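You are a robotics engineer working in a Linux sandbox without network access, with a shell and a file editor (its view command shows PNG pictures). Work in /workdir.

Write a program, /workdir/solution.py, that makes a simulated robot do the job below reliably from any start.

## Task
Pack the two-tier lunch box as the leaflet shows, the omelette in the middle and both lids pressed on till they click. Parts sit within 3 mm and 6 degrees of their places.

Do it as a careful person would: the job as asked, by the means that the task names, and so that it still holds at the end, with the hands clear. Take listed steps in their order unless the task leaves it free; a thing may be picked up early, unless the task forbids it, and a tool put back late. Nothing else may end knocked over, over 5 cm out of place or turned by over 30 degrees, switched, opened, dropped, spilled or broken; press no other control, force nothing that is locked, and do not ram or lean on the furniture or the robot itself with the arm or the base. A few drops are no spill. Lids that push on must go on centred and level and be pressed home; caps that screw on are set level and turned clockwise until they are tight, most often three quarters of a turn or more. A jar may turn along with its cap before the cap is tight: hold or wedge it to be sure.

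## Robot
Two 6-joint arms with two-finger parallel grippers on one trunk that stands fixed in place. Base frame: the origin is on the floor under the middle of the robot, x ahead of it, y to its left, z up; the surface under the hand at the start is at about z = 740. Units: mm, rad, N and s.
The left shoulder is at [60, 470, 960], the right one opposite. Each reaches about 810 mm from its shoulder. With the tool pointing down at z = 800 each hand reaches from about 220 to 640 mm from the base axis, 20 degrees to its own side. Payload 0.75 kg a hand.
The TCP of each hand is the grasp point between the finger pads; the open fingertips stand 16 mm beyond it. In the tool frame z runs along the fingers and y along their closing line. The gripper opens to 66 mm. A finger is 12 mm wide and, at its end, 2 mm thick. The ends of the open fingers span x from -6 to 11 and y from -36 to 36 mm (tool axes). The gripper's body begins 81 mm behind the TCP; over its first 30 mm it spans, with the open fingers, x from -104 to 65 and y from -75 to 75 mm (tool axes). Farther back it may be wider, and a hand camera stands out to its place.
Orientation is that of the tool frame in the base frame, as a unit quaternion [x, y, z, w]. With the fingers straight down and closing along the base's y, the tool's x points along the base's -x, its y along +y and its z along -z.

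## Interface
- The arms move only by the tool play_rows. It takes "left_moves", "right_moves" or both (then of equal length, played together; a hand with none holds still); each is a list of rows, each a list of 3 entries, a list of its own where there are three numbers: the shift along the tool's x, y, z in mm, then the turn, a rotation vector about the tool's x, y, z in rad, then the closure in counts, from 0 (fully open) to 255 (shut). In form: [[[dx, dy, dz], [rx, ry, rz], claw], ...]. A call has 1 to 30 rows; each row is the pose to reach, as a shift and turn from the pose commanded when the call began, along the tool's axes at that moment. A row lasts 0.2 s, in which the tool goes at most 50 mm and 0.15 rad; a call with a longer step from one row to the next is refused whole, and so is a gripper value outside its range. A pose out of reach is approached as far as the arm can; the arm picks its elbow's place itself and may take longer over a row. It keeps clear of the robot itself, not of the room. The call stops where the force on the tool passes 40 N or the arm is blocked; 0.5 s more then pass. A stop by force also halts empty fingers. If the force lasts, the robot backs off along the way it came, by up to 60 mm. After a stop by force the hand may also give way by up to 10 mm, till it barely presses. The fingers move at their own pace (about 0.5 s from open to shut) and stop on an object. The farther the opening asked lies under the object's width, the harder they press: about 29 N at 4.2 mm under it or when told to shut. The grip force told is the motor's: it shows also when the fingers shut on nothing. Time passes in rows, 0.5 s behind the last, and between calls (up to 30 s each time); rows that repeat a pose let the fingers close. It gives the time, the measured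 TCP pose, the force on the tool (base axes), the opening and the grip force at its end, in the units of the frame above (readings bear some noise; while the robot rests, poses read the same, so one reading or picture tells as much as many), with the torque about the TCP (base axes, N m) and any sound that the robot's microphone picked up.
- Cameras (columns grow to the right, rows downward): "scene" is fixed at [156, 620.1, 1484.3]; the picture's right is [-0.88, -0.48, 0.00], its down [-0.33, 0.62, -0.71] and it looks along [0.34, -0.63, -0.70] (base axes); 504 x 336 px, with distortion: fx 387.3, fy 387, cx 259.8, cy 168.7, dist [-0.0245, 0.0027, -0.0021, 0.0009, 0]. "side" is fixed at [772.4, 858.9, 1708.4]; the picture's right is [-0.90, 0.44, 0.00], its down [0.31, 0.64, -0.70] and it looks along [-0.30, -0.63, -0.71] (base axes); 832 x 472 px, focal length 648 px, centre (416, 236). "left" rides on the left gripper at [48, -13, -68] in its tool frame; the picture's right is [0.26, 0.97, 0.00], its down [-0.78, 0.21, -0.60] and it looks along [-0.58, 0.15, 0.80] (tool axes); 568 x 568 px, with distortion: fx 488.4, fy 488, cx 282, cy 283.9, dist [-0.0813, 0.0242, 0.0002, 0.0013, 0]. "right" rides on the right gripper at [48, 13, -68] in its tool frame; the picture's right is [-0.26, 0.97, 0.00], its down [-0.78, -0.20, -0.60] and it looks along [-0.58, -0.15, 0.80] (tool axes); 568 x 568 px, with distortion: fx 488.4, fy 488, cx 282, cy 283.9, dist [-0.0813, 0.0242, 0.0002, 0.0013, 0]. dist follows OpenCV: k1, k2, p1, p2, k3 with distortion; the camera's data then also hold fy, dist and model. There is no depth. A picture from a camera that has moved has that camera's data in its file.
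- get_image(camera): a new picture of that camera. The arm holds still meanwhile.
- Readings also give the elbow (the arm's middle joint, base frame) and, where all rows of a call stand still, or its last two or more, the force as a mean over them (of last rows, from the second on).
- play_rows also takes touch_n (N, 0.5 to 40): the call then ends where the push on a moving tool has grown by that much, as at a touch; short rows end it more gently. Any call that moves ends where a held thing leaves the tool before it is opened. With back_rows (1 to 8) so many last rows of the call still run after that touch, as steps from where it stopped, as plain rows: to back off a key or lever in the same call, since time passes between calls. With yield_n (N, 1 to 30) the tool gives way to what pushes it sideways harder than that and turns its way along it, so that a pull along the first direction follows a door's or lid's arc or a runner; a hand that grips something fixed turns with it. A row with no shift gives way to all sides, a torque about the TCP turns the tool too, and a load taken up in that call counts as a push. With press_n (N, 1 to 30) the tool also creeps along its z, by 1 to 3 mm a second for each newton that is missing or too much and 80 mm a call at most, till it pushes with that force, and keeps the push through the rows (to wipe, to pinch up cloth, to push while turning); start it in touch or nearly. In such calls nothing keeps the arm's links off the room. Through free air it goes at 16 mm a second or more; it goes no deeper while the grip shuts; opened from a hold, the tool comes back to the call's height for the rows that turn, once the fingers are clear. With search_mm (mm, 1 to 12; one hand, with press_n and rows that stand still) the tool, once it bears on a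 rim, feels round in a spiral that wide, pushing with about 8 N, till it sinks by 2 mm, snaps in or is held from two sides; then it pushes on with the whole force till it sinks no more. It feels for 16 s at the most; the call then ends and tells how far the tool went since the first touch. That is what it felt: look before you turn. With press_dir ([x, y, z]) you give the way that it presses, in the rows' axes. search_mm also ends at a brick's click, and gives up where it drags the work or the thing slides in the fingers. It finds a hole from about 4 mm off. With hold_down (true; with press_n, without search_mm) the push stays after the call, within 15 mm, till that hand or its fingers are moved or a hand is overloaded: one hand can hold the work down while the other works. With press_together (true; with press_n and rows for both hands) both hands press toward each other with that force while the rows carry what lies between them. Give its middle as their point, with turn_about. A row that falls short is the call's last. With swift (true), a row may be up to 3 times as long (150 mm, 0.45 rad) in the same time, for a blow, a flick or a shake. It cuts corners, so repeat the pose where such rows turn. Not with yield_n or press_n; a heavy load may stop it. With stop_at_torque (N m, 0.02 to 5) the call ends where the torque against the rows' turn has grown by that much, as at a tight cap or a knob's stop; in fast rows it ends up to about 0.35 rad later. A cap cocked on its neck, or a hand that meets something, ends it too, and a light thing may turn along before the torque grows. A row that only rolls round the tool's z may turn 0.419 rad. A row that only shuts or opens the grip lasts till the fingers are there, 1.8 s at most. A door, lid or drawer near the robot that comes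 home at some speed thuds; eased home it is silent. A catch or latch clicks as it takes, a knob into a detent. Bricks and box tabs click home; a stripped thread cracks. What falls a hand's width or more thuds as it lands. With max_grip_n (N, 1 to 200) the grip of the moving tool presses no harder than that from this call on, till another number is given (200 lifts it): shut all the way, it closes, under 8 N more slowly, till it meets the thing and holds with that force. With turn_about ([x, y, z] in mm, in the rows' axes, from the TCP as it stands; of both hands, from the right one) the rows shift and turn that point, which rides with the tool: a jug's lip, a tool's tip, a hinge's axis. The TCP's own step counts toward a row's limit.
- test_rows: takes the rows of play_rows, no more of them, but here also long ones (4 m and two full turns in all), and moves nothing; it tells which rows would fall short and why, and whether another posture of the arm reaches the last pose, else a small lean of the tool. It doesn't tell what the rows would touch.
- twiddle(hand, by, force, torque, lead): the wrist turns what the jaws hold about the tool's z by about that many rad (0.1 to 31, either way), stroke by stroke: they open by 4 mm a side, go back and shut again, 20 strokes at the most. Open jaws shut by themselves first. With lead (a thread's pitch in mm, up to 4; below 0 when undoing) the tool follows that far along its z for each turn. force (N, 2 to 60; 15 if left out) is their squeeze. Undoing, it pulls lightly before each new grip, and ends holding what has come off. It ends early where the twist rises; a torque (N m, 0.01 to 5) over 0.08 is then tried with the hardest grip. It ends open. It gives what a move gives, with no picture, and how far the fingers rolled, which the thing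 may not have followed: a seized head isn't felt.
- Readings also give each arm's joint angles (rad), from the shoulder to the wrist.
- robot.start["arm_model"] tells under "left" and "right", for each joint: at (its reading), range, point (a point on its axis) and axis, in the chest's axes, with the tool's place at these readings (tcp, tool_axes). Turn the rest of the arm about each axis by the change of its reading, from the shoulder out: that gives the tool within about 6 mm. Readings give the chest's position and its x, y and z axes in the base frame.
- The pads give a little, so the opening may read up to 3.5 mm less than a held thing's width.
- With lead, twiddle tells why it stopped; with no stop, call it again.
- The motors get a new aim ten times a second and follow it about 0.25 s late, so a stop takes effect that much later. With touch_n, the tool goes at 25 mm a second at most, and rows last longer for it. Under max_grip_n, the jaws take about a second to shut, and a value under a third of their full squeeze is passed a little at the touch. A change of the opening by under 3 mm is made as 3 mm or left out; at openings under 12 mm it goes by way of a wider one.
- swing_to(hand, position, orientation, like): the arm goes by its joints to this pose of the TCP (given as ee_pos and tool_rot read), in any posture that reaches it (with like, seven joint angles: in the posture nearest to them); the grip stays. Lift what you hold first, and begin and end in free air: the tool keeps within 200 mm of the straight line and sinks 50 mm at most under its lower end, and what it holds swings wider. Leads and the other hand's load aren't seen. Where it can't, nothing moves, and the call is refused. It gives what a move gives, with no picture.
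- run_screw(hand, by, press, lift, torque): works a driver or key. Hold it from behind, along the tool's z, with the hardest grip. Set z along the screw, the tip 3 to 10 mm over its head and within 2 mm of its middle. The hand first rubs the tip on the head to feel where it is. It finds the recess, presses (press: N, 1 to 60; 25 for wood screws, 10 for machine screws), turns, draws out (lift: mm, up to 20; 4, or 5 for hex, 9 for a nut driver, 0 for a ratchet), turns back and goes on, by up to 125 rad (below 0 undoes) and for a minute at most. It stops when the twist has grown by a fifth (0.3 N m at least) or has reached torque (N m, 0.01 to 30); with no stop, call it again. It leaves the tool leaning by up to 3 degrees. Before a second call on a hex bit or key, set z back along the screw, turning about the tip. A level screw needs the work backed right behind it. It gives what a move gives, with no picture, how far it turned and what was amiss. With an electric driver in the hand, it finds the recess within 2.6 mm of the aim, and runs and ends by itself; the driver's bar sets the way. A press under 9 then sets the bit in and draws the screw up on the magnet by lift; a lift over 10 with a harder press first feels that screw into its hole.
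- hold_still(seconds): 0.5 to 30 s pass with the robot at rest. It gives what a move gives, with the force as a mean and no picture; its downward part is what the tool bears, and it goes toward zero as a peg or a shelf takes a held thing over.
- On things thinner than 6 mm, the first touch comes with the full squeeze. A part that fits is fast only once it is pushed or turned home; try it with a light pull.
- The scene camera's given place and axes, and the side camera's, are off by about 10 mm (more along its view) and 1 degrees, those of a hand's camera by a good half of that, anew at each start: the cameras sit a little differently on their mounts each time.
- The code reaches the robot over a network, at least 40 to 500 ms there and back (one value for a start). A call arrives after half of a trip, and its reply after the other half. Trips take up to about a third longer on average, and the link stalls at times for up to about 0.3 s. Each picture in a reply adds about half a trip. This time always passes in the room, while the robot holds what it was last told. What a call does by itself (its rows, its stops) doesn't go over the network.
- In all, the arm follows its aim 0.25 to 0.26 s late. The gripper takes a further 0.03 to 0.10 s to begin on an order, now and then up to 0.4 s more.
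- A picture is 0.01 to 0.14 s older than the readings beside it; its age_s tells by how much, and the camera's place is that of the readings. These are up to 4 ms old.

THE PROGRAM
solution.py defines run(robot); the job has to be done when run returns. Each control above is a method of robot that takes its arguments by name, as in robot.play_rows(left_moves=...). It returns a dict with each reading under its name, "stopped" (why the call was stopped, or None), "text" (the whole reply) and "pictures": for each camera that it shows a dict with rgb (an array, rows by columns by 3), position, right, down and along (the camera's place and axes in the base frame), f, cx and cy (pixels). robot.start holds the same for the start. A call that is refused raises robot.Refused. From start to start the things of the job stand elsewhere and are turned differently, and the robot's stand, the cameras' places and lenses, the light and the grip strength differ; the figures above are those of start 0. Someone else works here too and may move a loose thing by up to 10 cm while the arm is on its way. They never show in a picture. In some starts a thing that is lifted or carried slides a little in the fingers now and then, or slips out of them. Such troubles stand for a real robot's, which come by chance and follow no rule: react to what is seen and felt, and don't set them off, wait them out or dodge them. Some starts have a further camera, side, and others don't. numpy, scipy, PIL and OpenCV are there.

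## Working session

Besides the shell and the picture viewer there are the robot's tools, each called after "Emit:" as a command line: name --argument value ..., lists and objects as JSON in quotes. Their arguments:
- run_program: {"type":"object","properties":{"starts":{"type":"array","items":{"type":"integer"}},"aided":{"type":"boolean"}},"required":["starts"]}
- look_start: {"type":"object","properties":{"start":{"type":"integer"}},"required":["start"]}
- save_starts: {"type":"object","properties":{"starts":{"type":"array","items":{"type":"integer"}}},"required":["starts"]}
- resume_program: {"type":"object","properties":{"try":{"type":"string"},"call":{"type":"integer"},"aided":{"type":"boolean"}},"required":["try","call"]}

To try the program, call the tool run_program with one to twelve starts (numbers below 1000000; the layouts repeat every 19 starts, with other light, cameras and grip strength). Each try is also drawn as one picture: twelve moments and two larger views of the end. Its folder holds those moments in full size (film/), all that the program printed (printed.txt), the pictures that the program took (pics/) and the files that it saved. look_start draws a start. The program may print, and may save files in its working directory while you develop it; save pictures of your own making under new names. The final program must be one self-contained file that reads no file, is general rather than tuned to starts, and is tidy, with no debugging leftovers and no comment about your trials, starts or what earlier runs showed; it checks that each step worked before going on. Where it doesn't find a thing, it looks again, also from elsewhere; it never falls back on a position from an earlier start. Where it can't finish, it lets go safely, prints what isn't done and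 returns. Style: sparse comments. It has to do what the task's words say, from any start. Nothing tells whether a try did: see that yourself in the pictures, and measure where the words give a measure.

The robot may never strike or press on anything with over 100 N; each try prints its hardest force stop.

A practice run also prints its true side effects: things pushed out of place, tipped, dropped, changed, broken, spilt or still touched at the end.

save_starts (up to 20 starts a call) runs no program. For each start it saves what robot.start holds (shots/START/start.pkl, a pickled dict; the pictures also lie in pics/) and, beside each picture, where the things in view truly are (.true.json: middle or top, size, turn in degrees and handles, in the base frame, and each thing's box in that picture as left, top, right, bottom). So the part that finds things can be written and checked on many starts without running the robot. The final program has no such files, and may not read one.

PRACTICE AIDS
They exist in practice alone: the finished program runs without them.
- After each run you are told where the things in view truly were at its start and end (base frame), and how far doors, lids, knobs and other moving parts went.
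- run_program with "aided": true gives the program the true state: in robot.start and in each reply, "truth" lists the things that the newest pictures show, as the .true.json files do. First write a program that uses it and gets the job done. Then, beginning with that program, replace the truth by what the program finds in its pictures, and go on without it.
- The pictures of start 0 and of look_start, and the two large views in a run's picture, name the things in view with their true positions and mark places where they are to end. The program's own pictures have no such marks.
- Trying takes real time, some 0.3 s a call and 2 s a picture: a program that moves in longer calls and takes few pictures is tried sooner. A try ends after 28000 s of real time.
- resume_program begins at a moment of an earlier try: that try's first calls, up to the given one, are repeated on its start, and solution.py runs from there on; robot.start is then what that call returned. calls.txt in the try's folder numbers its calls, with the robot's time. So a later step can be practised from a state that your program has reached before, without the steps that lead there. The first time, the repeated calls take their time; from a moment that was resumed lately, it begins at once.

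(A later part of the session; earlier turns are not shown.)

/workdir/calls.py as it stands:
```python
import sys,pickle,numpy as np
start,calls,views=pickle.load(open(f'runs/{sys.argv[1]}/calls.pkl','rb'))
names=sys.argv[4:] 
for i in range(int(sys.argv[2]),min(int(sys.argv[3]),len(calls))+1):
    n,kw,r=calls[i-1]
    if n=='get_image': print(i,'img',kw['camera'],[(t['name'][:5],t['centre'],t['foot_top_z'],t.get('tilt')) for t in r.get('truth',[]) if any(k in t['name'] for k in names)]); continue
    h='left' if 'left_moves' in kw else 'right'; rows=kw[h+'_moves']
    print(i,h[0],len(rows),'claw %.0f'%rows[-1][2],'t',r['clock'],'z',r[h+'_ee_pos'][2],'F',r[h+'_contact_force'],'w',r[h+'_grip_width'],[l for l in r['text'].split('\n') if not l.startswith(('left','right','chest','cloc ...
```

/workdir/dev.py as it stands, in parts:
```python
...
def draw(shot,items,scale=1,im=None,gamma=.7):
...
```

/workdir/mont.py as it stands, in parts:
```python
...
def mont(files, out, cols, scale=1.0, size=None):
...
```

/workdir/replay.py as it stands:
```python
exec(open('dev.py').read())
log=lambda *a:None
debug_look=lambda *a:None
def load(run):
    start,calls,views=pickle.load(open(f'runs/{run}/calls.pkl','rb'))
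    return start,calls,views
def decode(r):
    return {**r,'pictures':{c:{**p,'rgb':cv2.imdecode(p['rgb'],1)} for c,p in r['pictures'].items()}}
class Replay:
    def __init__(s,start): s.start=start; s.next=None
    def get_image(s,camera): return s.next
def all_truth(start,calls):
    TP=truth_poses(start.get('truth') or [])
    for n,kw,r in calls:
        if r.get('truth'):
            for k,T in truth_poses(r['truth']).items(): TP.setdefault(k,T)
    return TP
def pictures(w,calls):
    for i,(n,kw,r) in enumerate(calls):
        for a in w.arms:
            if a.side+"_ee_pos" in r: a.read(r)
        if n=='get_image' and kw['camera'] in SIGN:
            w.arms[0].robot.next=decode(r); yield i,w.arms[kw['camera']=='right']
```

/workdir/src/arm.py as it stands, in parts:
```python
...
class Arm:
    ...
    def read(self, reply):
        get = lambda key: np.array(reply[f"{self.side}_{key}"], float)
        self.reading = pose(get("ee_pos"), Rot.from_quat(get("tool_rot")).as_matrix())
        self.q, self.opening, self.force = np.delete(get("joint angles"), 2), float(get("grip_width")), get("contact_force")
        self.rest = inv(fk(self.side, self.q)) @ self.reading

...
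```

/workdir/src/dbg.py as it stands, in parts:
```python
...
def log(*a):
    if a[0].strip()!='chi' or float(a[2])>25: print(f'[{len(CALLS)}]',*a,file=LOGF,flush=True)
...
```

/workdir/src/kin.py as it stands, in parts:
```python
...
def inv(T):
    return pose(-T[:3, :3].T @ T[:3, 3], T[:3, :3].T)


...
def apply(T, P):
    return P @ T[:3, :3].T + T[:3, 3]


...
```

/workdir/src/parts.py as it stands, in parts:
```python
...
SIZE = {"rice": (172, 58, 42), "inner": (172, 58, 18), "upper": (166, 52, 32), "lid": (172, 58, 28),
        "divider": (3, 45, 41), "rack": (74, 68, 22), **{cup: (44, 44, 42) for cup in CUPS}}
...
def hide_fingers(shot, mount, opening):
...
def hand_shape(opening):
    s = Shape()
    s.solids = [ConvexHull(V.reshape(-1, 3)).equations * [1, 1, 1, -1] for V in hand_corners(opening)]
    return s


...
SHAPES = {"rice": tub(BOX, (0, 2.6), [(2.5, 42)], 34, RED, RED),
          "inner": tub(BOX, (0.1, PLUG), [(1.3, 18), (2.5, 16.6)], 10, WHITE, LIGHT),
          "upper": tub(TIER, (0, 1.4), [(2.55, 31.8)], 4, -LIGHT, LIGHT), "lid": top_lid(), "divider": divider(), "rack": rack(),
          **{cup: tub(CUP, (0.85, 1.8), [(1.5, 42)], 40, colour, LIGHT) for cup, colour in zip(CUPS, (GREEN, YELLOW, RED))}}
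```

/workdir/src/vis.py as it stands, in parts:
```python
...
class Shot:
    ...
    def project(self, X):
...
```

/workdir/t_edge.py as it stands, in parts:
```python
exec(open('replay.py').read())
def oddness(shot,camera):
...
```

Emit:
resume_program --try "010_start38" --call 67 --aided true

```text
start 38: the program ran to its end; ended at 214 s after 16 calls; force stops 0; side effects: none; picture: runs/011_start38/film.png
truly, at the start (base frame, mm): rice tier middle [552.0, -45.0, 761.0], turned -129.0 degrees; upper tier middle [523.0, 299.0, 756.0], turned 74.0 degrees; divider middle [377.0, 281.0, 770.0], turned 177.0 degrees; divider middle [375.0, 239.0, 770.0], turned 177.0 degrees; bean cup middle [400.0, -12.0, 761.0], turned -163.0 degrees; omelette cup middle [365.0, -127.0, 761.0], turned 177.0 degrees; tomato cup middle [568.0, -193.0, 761.0], turned -32.0 degrees; inner lid middle [495.0, 104.0, 749.0], turned 176.0 degrees; lunch box lid middle [434.0, -307.0, 754.0], turned 134.0 degrees; divider rack middle [376.0, 260.0, 751.0], turned -93.0 degrees; filter spout middle [375.0, 428.0, 811.0], turned -90.0 degrees; spout stand middle [375.0, 475.0, 753.0], turned -90.0 degrees; filter housing middle [550.0, 475.0, 805.0], turned 90.0 degrees; cartridge stopper middle [375.0, 515.0, 771.0], turned 90.0 degrees; leaflet middle [768.0, -32.0, 873.0], turned -87.0 degrees
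truly, at the end (base frame, mm): rice tier middle [274.0, -1.0, 761.0], turned -90.0 degrees; upper tier middle [523.0, 299.0, 756.0], turned 74.0 degrees; divider middle [377.0, 281.0, 770.0], turned 177.0 degrees; divider middle [375.0, 239.0, 770.0], turned 177.0 degrees; bean cup middle [400.0, -12.0, 761.0], turned -163.0 degrees; omelette cup middle [365.0, -127.0, 761.0], turned 177.0 degrees; tomato cup middle [568.0, -193.0, 761.0], turned -32.0 degrees; inner lid middle [275.0, -2.0, 786.0], turned 90.0 degrees; lunch box lid middle [434.0, -307.0, 754.0], turned 134.0 degrees; divider rack middle [376.0, 260.0, 751.0], turned -93.0 degrees
[([275.0, -3.0, 786.0], [777.0, 795.0], 0)]
5 802.7 4.2 0
10 802.6 10.5 0
15 802.4 14.8 0
20 802.4 19.3 0
25 802.3 26.6 0
30 802.2 30.9 0
34 802.2 34.5 0
[([275.0, -2.0, 786.0], [777.0, 795.0], 0)]
```

```bash
cd /workdir && cat > ev.sh <<'EOF'
# ev.sh run : events
grep -E "fetch|aside|tow |TROUBLE|heard|>> |new |gaps end|Error" runs/$1/log.txt | awk -F'[][]' '$2>18' | sed -E 's/TROUBLE the (left|right) arm was stopped.*/TROUBLE stop/; s/; the commanded.*measured one//; s/ [0-9]+\.[0-9]{5,}.*//; s/gaps end ([0-9]).*/try\1/; s/ +/ /g' | cut -c1-110 | tr '\n' ';'; echo
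EOF
sh ev.sh 010_start39; echo; sh ev.sh 010_start44; echo;  sh ev.sh 010_start42; echo; sh ev.sh 010_start45
```

```text
[41] aside tomato right;[67] fetch rice right;[94] fetch inner left;[127] try0;[128] >> None ['heard: snap'];[134] fetch upper left;[149] >> stopped in row 12 (left hand): the held thing left the tool'];[149] TROUBLE stop;[154] new upper [445.7 110.6 -34.3];[154] aside upper left;[169] >> stopped in row 4 (left hand): the held thing left the tool'];[169] TROUBLE stop;[174] new upper [424.2 117.9 -33.8];[174] aside upper left;[195] fetch upper left;[220] try0;[225] fetch divider1 right;[251] try0;[267] try1;[272] fetch divider2 left;[301] try0;[306] fetch bean right;[336] try0;[341] fetch omelette right;[372] try0;[384] try1;[402] try2;[407] fetch tomato right;[443] try0;[458] try1;[463] fetch lid right;[479] >> stopped in row 4 (right hand): the held thing left the tool'];[479] TROUBLE stop;[485] new lid [ 401. -326. 37.6];[485] fetch lid right;[517] try0;[532] >> None ['heard: snap'];

[29] TROUBLE the fingers met something at the rice;[32] fetch rice left;[55] fetch inner left;[70] >> stopped in row 6 (left hand): the held thing left the tool'];[70] TROUBLE stop;[75] new inner [514.7 169.2 5.3];[75] fetch inner left;[80] TROUBLE the inner isn't where it was;[86] new inner [470.6 114.5 5.4];[86] aside omelette right;[112] fetch rice right;[133] fetch inner left;[147] >> stopped in row 15 (left hand): the held thing left the tool'];[147] TROUBLE stop;[153] new inner [471.7 116.3 4.5];[153] fetch inner left;[178] try0;[190] try1;[201] try2;[202] >> None ['heard: snap'];[208] fetch upper left;[240] try0;[251] try1;[256] fetch divider1 left;[286] try0;[291] fetch divider2 left;[324] try0;[329] fetch bean right;[362] try0;[367] fetch omelette right;[399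] try0;[404] fetch tomato right;[442] try0;[447] fetch lid right;[459] >> stopped in row 6 (right hand): the held thing left the tool'];[459] TROUBLE stop;[464] new lid [ 529.2 -268.3 66.3];[464] fetch lid right;[497] try0;[498] >> None ['heard: snap'];

[23] new upper [622.5 285.3 -2.5];[23] fetch rice right;[51] fetch inner left;[86] try0;[87] >> None ['heard: snap'];[93] fetch upper left;[123] try0;[128] fetch divider1 left;[158] try0;[163] fetch divider2 left;[196] try0;[201] fetch bean left;[230] try0;[246] try1;[251] fetch omelette right;[286] try0;[291] fetch tomato right;[324] try0;[329] tow lid right;[340] tow z 770.3 err [-1.8 -0.3 2.4 -0.2 0.7 -0.2] F [-6.7 -5.1 9.6] open 27.3;[346] new lid [ 592.5 -134.2 -87. ];[346] fetch lid right;[374] try0;[388] >> None ['heard: snap'];

[39] new upper [571.3 413.4 15.3];[39] fetch rice left;[59] fetch inner left;[92] try0;[102] try1;[113] try2;[124] try3;[125] >> None ['heard: snap'];[131] fetch upper left;[167] try0;[172] fetch divider1 left;[204] try0;[209] fetch divider2 left;[242] try0;[256] try1;[261] fetch bean right;[293] try0;[298] fetch omelette left;[327] try0;[332] fetch tomato right;[364] try0;[369] fetch lid right;[400] try0;[401] >> None ['heard: snap'];
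```

```bash
cd /workdir && python calls.py 010_start39 143 150 upper | cut -c1-150; python calls.py 010_start39 164 170 upper | cut -c1-150;  python calls.py 010_start39 474 480 lunch | cut -c1-150; python calls.py 010_start44 65 71 inner | cut -c1-150; python calls.py 010_start44 142 148 inner | cut -c1-150; python calls.py 010_start44 455 460 lunch | cut -c1-150; grep -h "in hand" runs/010_start{39,44}/log.txt | awk -F'[][]' '{printf "%s:%s; ", $2,$6}' | tr -s ' '
```

```text
143 l 3 claw 0 t 313.0 z 794.4 F [-4.2, 2.6, 1.0] w 65.9 []
144 l 9 claw 0 t 315.6 z 769.7 F [-3.1, 1.6, 0.9] w 65.9 []
145 l 2 claw 255 t 317.4 z 769.4 F [-3.2, 2.4, 1.6] w 51.1 []
146 l 15 claw 255 t 321.2 z 791.5 F [1.1, -0.9, -3.7] w 51.1 []
147 img left [('upper', [433.0, 223.0, 778.0], [762.0, 794.0], 0)]
148 l 4 claw 255 t 323.9 z 847.5 F [-0.6, -0.7, -3.9] w 51.1 []
149 l 21 claw 255 t 328.3 z 849.8 F [-0.2, 0.4, -0.1] w 0.0 ['stopped in row 12 (left hand): the held thing left the tool; the commanded pose is now t
150 l 3 claw 255 t 329.7 z 849.8 F [1.8, -1.6, 0.7] w 0.0 []
164 l 3 claw 0 t 354.6 z 769.1 F [-2.5, 3.0, 2.3] w 65.5 []
165 l 3 claw 0 t 356.0 z 770.3 F [1.8, -1.1, -2.8] w 65.5 []
166 l 2 claw 255 t 357.8 z 771.0 F [0.8, 0.5, 0.0] w 51.1 []
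167 l 12 claw 255 t 361.1 z 792.3 F [0.9, -0.7, -3.4] w 51.1 []
168 img left [('upper', [440.0, 109.0, 778.0], [762.0, 795.0], 0)]
169 l 4 claw 255 t 364.0 z 851.4 F [1.0, -1.0, -2.7] w 35.9 ['stopped in row 4 (left hand): the held thing left the tool; the commanded pose is now th
170 l 3 claw 255 t 365.4 z 851.7 F [0.1, 0.7, -0.6] w 0.0 []
474 r 3 claw 0 t 938.0 z 790.5 F [-3.7, -1.7, 1.8] w 65.9 []
475 r 9 claw 0 t 940.6 z 762.5 F [-2.9, -1.7, 1.7] w 65.9 []
476 r 2 claw 255 t 942.2 z 762.5 F [-1.7, 0.2, 0.5] w 57.4 []
477 r 14 claw 255 t 945.9 z 786.4 F [-0.9, 0.0, -3.7] w 57.4 []
478 img right [('lunch', [386.0, -318.0, 778.0], [764.0, 793.0], 0)]
479 r 6 claw 255 t 948.6 z 855.2 F [0.8, -0.4, -2.1] w 33.7 ['stopped in row 4 (right hand): the held thing left the tool; the commanded pose is now t
480 l 3 claw 0 t 950.1 z 993.1 F [0.2, -1.2, 0.0] w 65.9 []
65 l 3 claw 0 t 171.8 z 763.2 F [5.7, -3.3, -2.0] w 65.9 []
66 l 2 claw 255 t 173.5 z 763.5 F [3.3, -1.8, 0.2] w 57.4 []
67 l 12 claw 255 t 176.8 z 783.2 F [-1.5, 0.5, -3.9] w 57.4 []
68 img left [('inner', [529.0, 186.0, 769.0], [760.0, 778.0], 0)]
69 l 5 claw 255 t 179.7 z 841.7 F [-0.3, 0.6, -3.4] w 57.4 []
70 l 30 claw 255 t 182.4 z 845.4 F [2.4, -2.0, -0.4] w 3.4 ['stopped in row 6 (left hand): the held thing left the tool; the commanded pose is now the
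71 l 3 claw 255 t 183.9 z 845.3 F [3.3, -1.7, 0.9] w 0.0 []
142 l 3 claw 0 t 333.5 z 783.5 F [-5.7, 4.6, 0.4] w 65.9 []
143 l 7 claw 0 t 335.8 z 764.8 F [-6.1, 4.5, 1.4] w 65.9 []
144 l 3 claw 0 t 337.4 z 761.0 F [3.8, -3.4, -0.1] w 65.9 []
145 l 3 claw 0 t 338.9 z 763.8 F [-4.3, 4.0, 0.1] w 65.9 []
146 l 2 claw 255 t 340.4 z 764.1 F [0.0, -0.7, 0.2] w 57.3 []
147 l 15 claw 255 t 345.2 z 789.8 F [4.1, -3.0, -0.2] w 3.4 ['stopped in row 15 (left hand): the held thing left the tool; the commanded pose is now t
148 l 3 claw 255 t 346.6 z 789.7 F [2.2, -2.2, 0.6] w 0.0 []
455 r 9 claw 0 t 954.0 z 762.9 F [-2.1, -0.1, 0.9] w 65.9 []
456 r 2 claw 255 t 955.7 z 762.7 F [0.9, -0.1, 4.4] w 57.4 []
457 r 17 claw 255 t 960.1 z 784.6 F [0.3, 0.0, -3.6] w 57.4 []
458 img right [('lunch', [519.0, -260.0, 776.0], [762.0, 791.0], 0)]
459 r 6 claw 255 t 963.4 z 884.4 F [1.7, 1.3, -1.4] w 37.2 ['heard: thud', 'stopped in row 6 (right hand): the held thing left the tool; the commanded
460 l 3 claw 0 t 964.9 z 991.2 F [-1.2, 0.1, -1.1] w 65.9 []
31:-1.5 -0. 5.3; 35:-1.5 -0. 5.3; 55:-1.9 -0.1 26.1; 59:-1.8 -0. 29.5; 81:-0.6 0. 22.4; 85:-0.6 -0. 22.5; 107:-0.3 -0.1 6.4; 112:-0.4 -0.1 6.4; 115:-0.4 -0.1 6.4; 126:-0.4 -0.1 6.4; 147: 1.5 0. 15. ; 168:-55. -0.2 16.2; 185:-55.4 -0.2 14.4; 189:-55.3 -0. 14.4; 206: 1.2 0.1 13.3; 211: 0.9 0. 13.3; 214: 0.8 0. 13.3; 219: 0.5 0. 19.8; 238: 0.1 -0.9 22.6; 242: 0. -1.1 26.1; 245: 0.1 -1. 26. ; 250: 0.1 -1.1 26.1; 253: 0.1 -1. 26.2; 256: 0.1 -1.1 26. ; 266: 0.1 -1. 26.3; 284:-0. -0.5 22.3; 289:-0. -0.5 22.3; 292:-0.1 -0.5 22.4; 300:-0.1 -0.5 22.6; 319:-0.1 -0. 31.3; 323:-0.1 -0. 31.3; 327:-0. -0. 31.2; 335: 0. -0.1 31.2; 353: 0.1 -0.5 30.5; 358: 0.1 -0.4 33.2; 365: 0.1 -0.4 33.3; 371: 0. -0.4 36.8; 374: 0. -0.4 36.9; 378: 0. -0.5 36.9; 383: 0. -0.4 36.9;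 387: 0. -0.4 36.9; 392: 0. -0.5 36.9; 401: 0. -0.5 36.9; 422:-0.5 -0. 31.8; 427:-0.5 -0. 31.8; 433:-0.4 -0.1 31.8; 442:-0.4 -0.1 31.8; 445:-0.4 -0.1 31.8; 450:-0.4 -0.1 31.8; 457:-0.5 -0.1 31.9; 478: 0.5 -0. 6.2; 496:-0.9 -0. 5. ; 500:-0.9 -0. 5.1; 507:-0.9 -0. 5.1; 516:-0.9 -0. 5. ; 43:-55.1 0.1 23.1; 47:-55. 0.1 23.2; 68:-0.7 -0. 6. ; 102:-0.3 -0. 31.8; 106:-0.3 -0. 31.8; 121: 0.4 -0. 19.8; 125: 0.4 -0. 19.8; 126: 0.4 -0. 19.8; 164: 1.7 -0. 6.9; 169: 1.8 -0. 7. ; 172: 1.8 -0. 7. ; 177: 1.8 -0. 7. ; 180: 1.9 -0. 6.9; 183: 1.8 -0. 7. ; 189: 1.9 -0. 7. ; 192: 1.9 -0. 7. ; 195: 1.9 -0. 7. ; 200: 1.9 -0. 7. ; 224: 1.7 0.2 18.6; 229: 0.6 -0.3 19.7; 232: 0.8 -0.3 19.6; 239: 0.8 -0.3 19.6; 242: 0.9 -0.3 19.7; 245: 0.7 -0.3 19.6; 250: 0.8 -0.3 19.6; 270:-0.1 0.8 22.9; 274:-0. 0.7 23.7; 277:-0.1 0.8 24.8; 285: 0.1 1.6 29.2; 305:-0.1 -1.2 24.1; 310:-0. -1.3 23.8; 313:-0. -1.2 23.7; 323:-0.1 -1.2 23.7; 343:-0.3 0. 30.9; 347:-0.3 0.1 30.9; 353:-0.2 0. 30.8; 361:-0.2 0. 30.9; 379: 0.6 0. 31. ; 383: 0.6 -0. 31. ; 390: 0.6 -0. 31. ; 398: 0.6 -0. 31. ; 421: 0. 0.5 35.2; 427: 0. 0.3 40.4; 432: 0. 0.3 40.4; 441: 0. 0.3 40.4; 458:-0.3 0. 5.4; 480:1.7 0. 7.2; 484: 1.6 -0. 11.2; 490: 1.6 -0. 11.2; 496: 1.6 -0. 11.2; 
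```

```bash
cd /workdir && awk -F'[][]' '$2>=76 && $2<=129' runs/010_start45/log.txt | grep -vE "in hand" | sed -E 's/ +/ /g; s/tilt 0//g; s/open.*//' | cut -c1-215
```

```text
[79] look left inner*:0.85 | inner true [322.0, -11.0, 816.0] 30.0 tilt 1 d [ 1.3 2.6 -0. ]
[80] look right rice*:0.67 inner*:0.74 bean:0.68 | rice true [319.0, -12.0, 761.0] 30.0  d [1.8 3.4 0. ] | inner true [322.0, -11.0, 816.0] 30.0 tilt 1 d [1.5 2.5 0.1]
[80] gaps [[-2.6, 1.5, 32.2], [-2.4, 1.5, 31.9], [-2.6, 0.9, 30.2], [-2.4, 0.9, 29.9]]
[82] look left inner*:0.85 | inner true [322.0, -11.0, 798.0] 30.0 tilt 1 d [1.5 2.4 0.5]
[83] look right rice*:0.65 inner*:0.79 bean:0.69 | rice true [319.0, -12.0, 761.0] 30.0  d [ 1.9 3.3 -0. ] | inner true [322.0, -11.0, 798.0] 30.0 tilt 1 d [1.3 2.4 0.7]
[83] gaps [[-2.2, 1.2, 14.5], [-2.2, 1.2, 14.7], [-2.2, 1.3, 12.7], [-2.2, 1.3, 12.9]]
[89] settle 6 [[0.3, 0.5, 1.2], [0.4, 0.6, 1.3], [0.6, 0.1, 0.8], [0.7, 0.1, 0.8]]
[90] lower 1 [[0.3, 0.2, 4.0], [0.1, 0.2, 4.0], [0.3, 0.6, 4.2], [0.1, 0.6, 4.2]] z 786.3 err [ 0. -0.5 4.1 -0. 0.1 0.1] F [-0.6 -0.9 1.4] 
[91] look left inner*:0.85 | inner true [320.0, -11.0, 789.0] 30.0  d [0.9 1.9 0.1]
[92] look right rice*:0.80 inner*:0.80 bean:0.68 | rice true [319.0, -12.0, 761.0] 30.0  d [2. 3.8 0. ] | inner true [319.0, -11.0, 789.0] 30.0  d [1.6 1.8 0.1]
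[92] gaps end 0 [[0.8, 0.6, 4.1], [0.8, 0.6, 4.2], [0.8, 0.7, 4.0], [0.8, 0.7, 4.1]]
[94] look left inner*:0.86 | inner true [319.0, -11.0, 810.0] 30.0  d [0.8 1.8 0.1]
[95] look right rice*:0.67 inner*:0.76 bean:0.69 | rice true [319.0, -11.0, 761.0] 30.0  d [ 1.7 2.7 -0. ] | inner true [319.0, -12.0, 811.0] 30.0  d [ 1.1 2.8 -0.5]
[95] gaps [[1.0, 0.7, 25.1], [1.2, 0.7, 25.0], [1.0, 0.1, 26.1], [1.2, 0.1, 25.9]]
[97] look left inner*:0.85 | inner true [320.0, -11.0, 800.0] 30.0  d [1.1 1.8 0.4]
[98] look right rice*:0.67 inner*:0.80 bean:0.70 | rice true [319.0, -11.0, 761.0] 30.0  d [ 1.7 2.7 -0. ] | inner true [319.0, -11.0, 800.0] 30.0  d [1.9 1.6 0.5]
[98] gaps [[0.4, 1.0, 15.2], [0.4, 1.0, 15.4], [0.4, 1.1, 15.5], [0.4, 1.1, 15.7]]
[99] settle 1 [[-0.4, -0.4, 0.9], [-0.4, -0.4, 1.0], [-0.4, -0.5, 0.8], [-0.4, -0.5, 0.9]]
[100] lower 1 [[0.4, 0.4, 4.3], [0.5, 0.4, 4.5], [0.4, 0.4, 4.7], [0.4, 0.4, 4.9]] z 786.8 err [-0.2 -0.6 4.6 -0.2 -0. -0. ] F [-0.5 -1. 3.5] 
[101] look left inner*:0.85 | inner true [319.0, -10.0, 787.0] 30.0  d [1.6 1.1 2.5]
[102] look right rice*:0.80 inner*:0.83 bean:0.70 | rice true [319.0, -11.0, 761.0] 31.0  d [1.9 4.3 0. ] | inner true [319.0, -10.0, 787.0] 30.0  d [1.3 0.7 2.2]
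[102] gaps end 1 [[1.8, 2.1, 4.5], [1.9, 2.1, 4.6], [1.8, 1.8, 3.9], [1.9, 1.8, 4.0]]
[104] look left inner*:0.85 | inner true [319.0, -8.0, 810.0] 30.0  d [0.7 1.8 0.1]
[105] look right rice*:0.67 inner*:0.75 bean:0.69 | rice true [319.0, -10.0, 761.0] 31.0  d [1.7 3.2 0. ] | inner true [319.0, -8.0, 811.0] 30.0  d [ 1.1 1.9 -0.4]
[105] gaps [[-0.0, -0.5, 25.6], [0.3, -0.5, 25.4], [-0.0, -1.4, 25.8], [0.3, -1.4, 25.6]]
[107] look left inner*:0.85 | inner true [319.0, -8.0, 800.0] 31.0  d [0.8 1.6 0.8]
[108] look right rice*:0.67 inner*:0.75 bean:0.68 | rice true [319.0, -10.0, 761.0] 31.0  d [1.7 3.2 0. ] | inner true [319.0, -8.0, 800.0] 31.0  d [0.7 1.5 0.8]
[108] gaps [[0.8, -1.0, 15.5], [0.6, -1.0, 15.4], [0.8, -0.6, 16.1], [0.6, -0.6, 16.0]]
[110] settle 2 [[-0.4, 0.3, -0.5], [-0.3, 0.4, -0.5], [-0.2, 0.0, -0.5], [-0.1, 0.1, -0.5]]
[111] lower 1 [[-0.4, 0.3, 4.3], [-0.4, 0.3, 4.6], [-0.4, 0.2, 3.8], [-0.4, 0.2, 4.2]] z 786.5 err [ 0.4 0. 4.2 -0.2 -0.3 -0. ] F [-1.6 1.7 3.7] 
[112] look left inner*:0.85 | inner true [320.0, -9.0, 789.0] 31.0 tilt 1 d [1.1 2.2 0.2]
[113] look right rice*:0.73 inner*:0.82 bean:0.69 | rice true [319.0, -10.0, 761.0] 30.0  d [1.9 3.7 0. ] | inner true [320.0, -9.0, 789.0] 31.0 tilt 2 d [1. 2.2 0.2]
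[113] gaps end 2 [[-0.0, 0.6, 5.9], [-0.0, 0.6, 6.3], [-0.1, 0.6, 2.1], [-0.0, 0.6, 2.4]]
[115] look left inner*:0.85 | inner true [319.0, -8.0, 810.0] 31.0  d [0.8 1.8 0.3]
[116] look right rice*:0.68 inner*:0.77 bean:0.69 | rice true [320.0, -8.0, 761.0] 31.0  d [1.1 2.2 0. ] | inner true [319.0, -8.0, 811.0] 31.0 tilt 1 d [ 0.9 1.8 -0.5]
[116] gaps [[1.2, -0.1, 25.3], [1.3, -0.1, 25.4], [1.2, -0.4, 25.6], [1.3, -0.4, 25.7]]
[118] look left inner*:0.85 | inner true [319.0, -7.0, 800.0] 31.0  d [1.2 1.9 0.3]
[119] look right rice*:0.67 inner*:0.78 bean:0.68 | rice true [320.0, -8.0, 761.0] 31.0  d [1.2 2.4 0. ] | inner true [319.0, -7.0, 800.0] 31.0  d [1.1 1.9 0.3]
[119] gaps [[0.7, -0.9, 15.2], [0.7, -0.9, 15.3], [0.7, -0.9, 15.3], [0.7, -0.9, 15.4]]
[120] settle 1 [[-0.3, 0.2, -0.3], [-0.3, 0.2, -0.2], [-0.3, 0.3, -0.2], [-0.4, 0.3, -0.1]]
[121] lower 1 [[0.4, -0.0, 2.0], [0.3, -0.0, 2.0], [0.4, 0.2, 2.1], [0.3, 0.2, 2.2]] z 784.3 err [-0.3 -0.2 2.1 -0.1 0. 0.1] F [-0.2 -0.3 2.2] 
[122] lower -5 [[0.3, 1.0, 1.5], [0.3, 1.0, 1.9], [0.3, 0.8, 1.6], [0.3, 0.8, 1.9]] z 783.9 err [ 0.2 -0.9 1.7 -0.3 -0.2 -0. ] F [-2.2 1.7 9.7] 
[123] look left inner*:0.85 | inner true [320.0, -8.0, 786.0] 31.0 tilt 1 d [1.4 1.5 0.7]
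[124] look right rice*:0.91 inner*:0.82 bean:0.69 | rice true [320.0, -8.0, 761.0] 31.0  d [1.5 2.7 0. ] | inner true [320.0, -8.0, 786.0] 31.0 tilt 1 d [1.4 1.6 0.7]
[124] gaps end 3 [[0.5, 1.3, 1.7], [0.8, 1.3, 2.1], [0.5, 0.7, 1.4], [0.7, 0.7, 1.7]]
[125] >> None ['heard: snap']
[128] look left inner*:0.96 rice*:- | rice true [320.0, -9.0, 761.0] 31.0  d [1.5 4. 0. ] | inner true [320.0, -9.0, 786.0] 31.0  d [1.5 3. 0.6]
[129] look right inner*:0.87 rice*:0.91 omelette:0.72 divider1:0.74 rack:0.81 divider2:0.56 bean:0.69 | rice true [320.0, -9.0, 761.0] 31.0  d [1.6 3.6 0. ] | inner true [320.0, -9.0, 786.0] 31.0  d [1.7 2.8 0.7]
[129] placed inner [True, True] [ 0.3 0.7 1.7 -0.3 0.3 -0.2]
```

```bash
cd /workdir && cat > zoom.py <<'EOF'
exec(open('replay.py').read())
run=sys.argv[1]; start,calls,views=load(run); ims=[]; name=sys.argv[2]; scale=float(sys.argv[3]); half=int(sys.argv[4])
for n in map(int,sys.argv[5:]):
    _,side,cam,mount,op,P,mate,mop=next(v for v in views if v[0]==n)
    shot=Shot(decode(calls[n-1][2])['pictures'][side]); hide_fingers(shot,mount,op)
    sh=lambda k:SHAPES[k.rstrip('12')]
    items=[(inv(cam)@T,sh(k),[(inv(T2)@cam,sh(k2)) for k2,T2 in P.items() if k2!=k]+[(inv(mate)@cam,hand_shape(mop))]) for k,T in P.items()]
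    im=draw(shot,items,scale); c=shot.project(apply(inv(cam)@P[name],np.array([0,0,SIZE[name.rstrip('12')][2]*.7])))*scale
    im=cv2.getRectSubPix(im,(2*half,2*half),tuple(map(float,c))); cv2.putText(im,str(n),(5,20),0,.7,(0,255,255),2); ims.append(im)
mont(ims,'v/a.png',min(len(ims),3 if half<300 else 2))
EOF
python zoom.py 010_start45 rice 2.6 380 83 124
```

```text
(no output)
```

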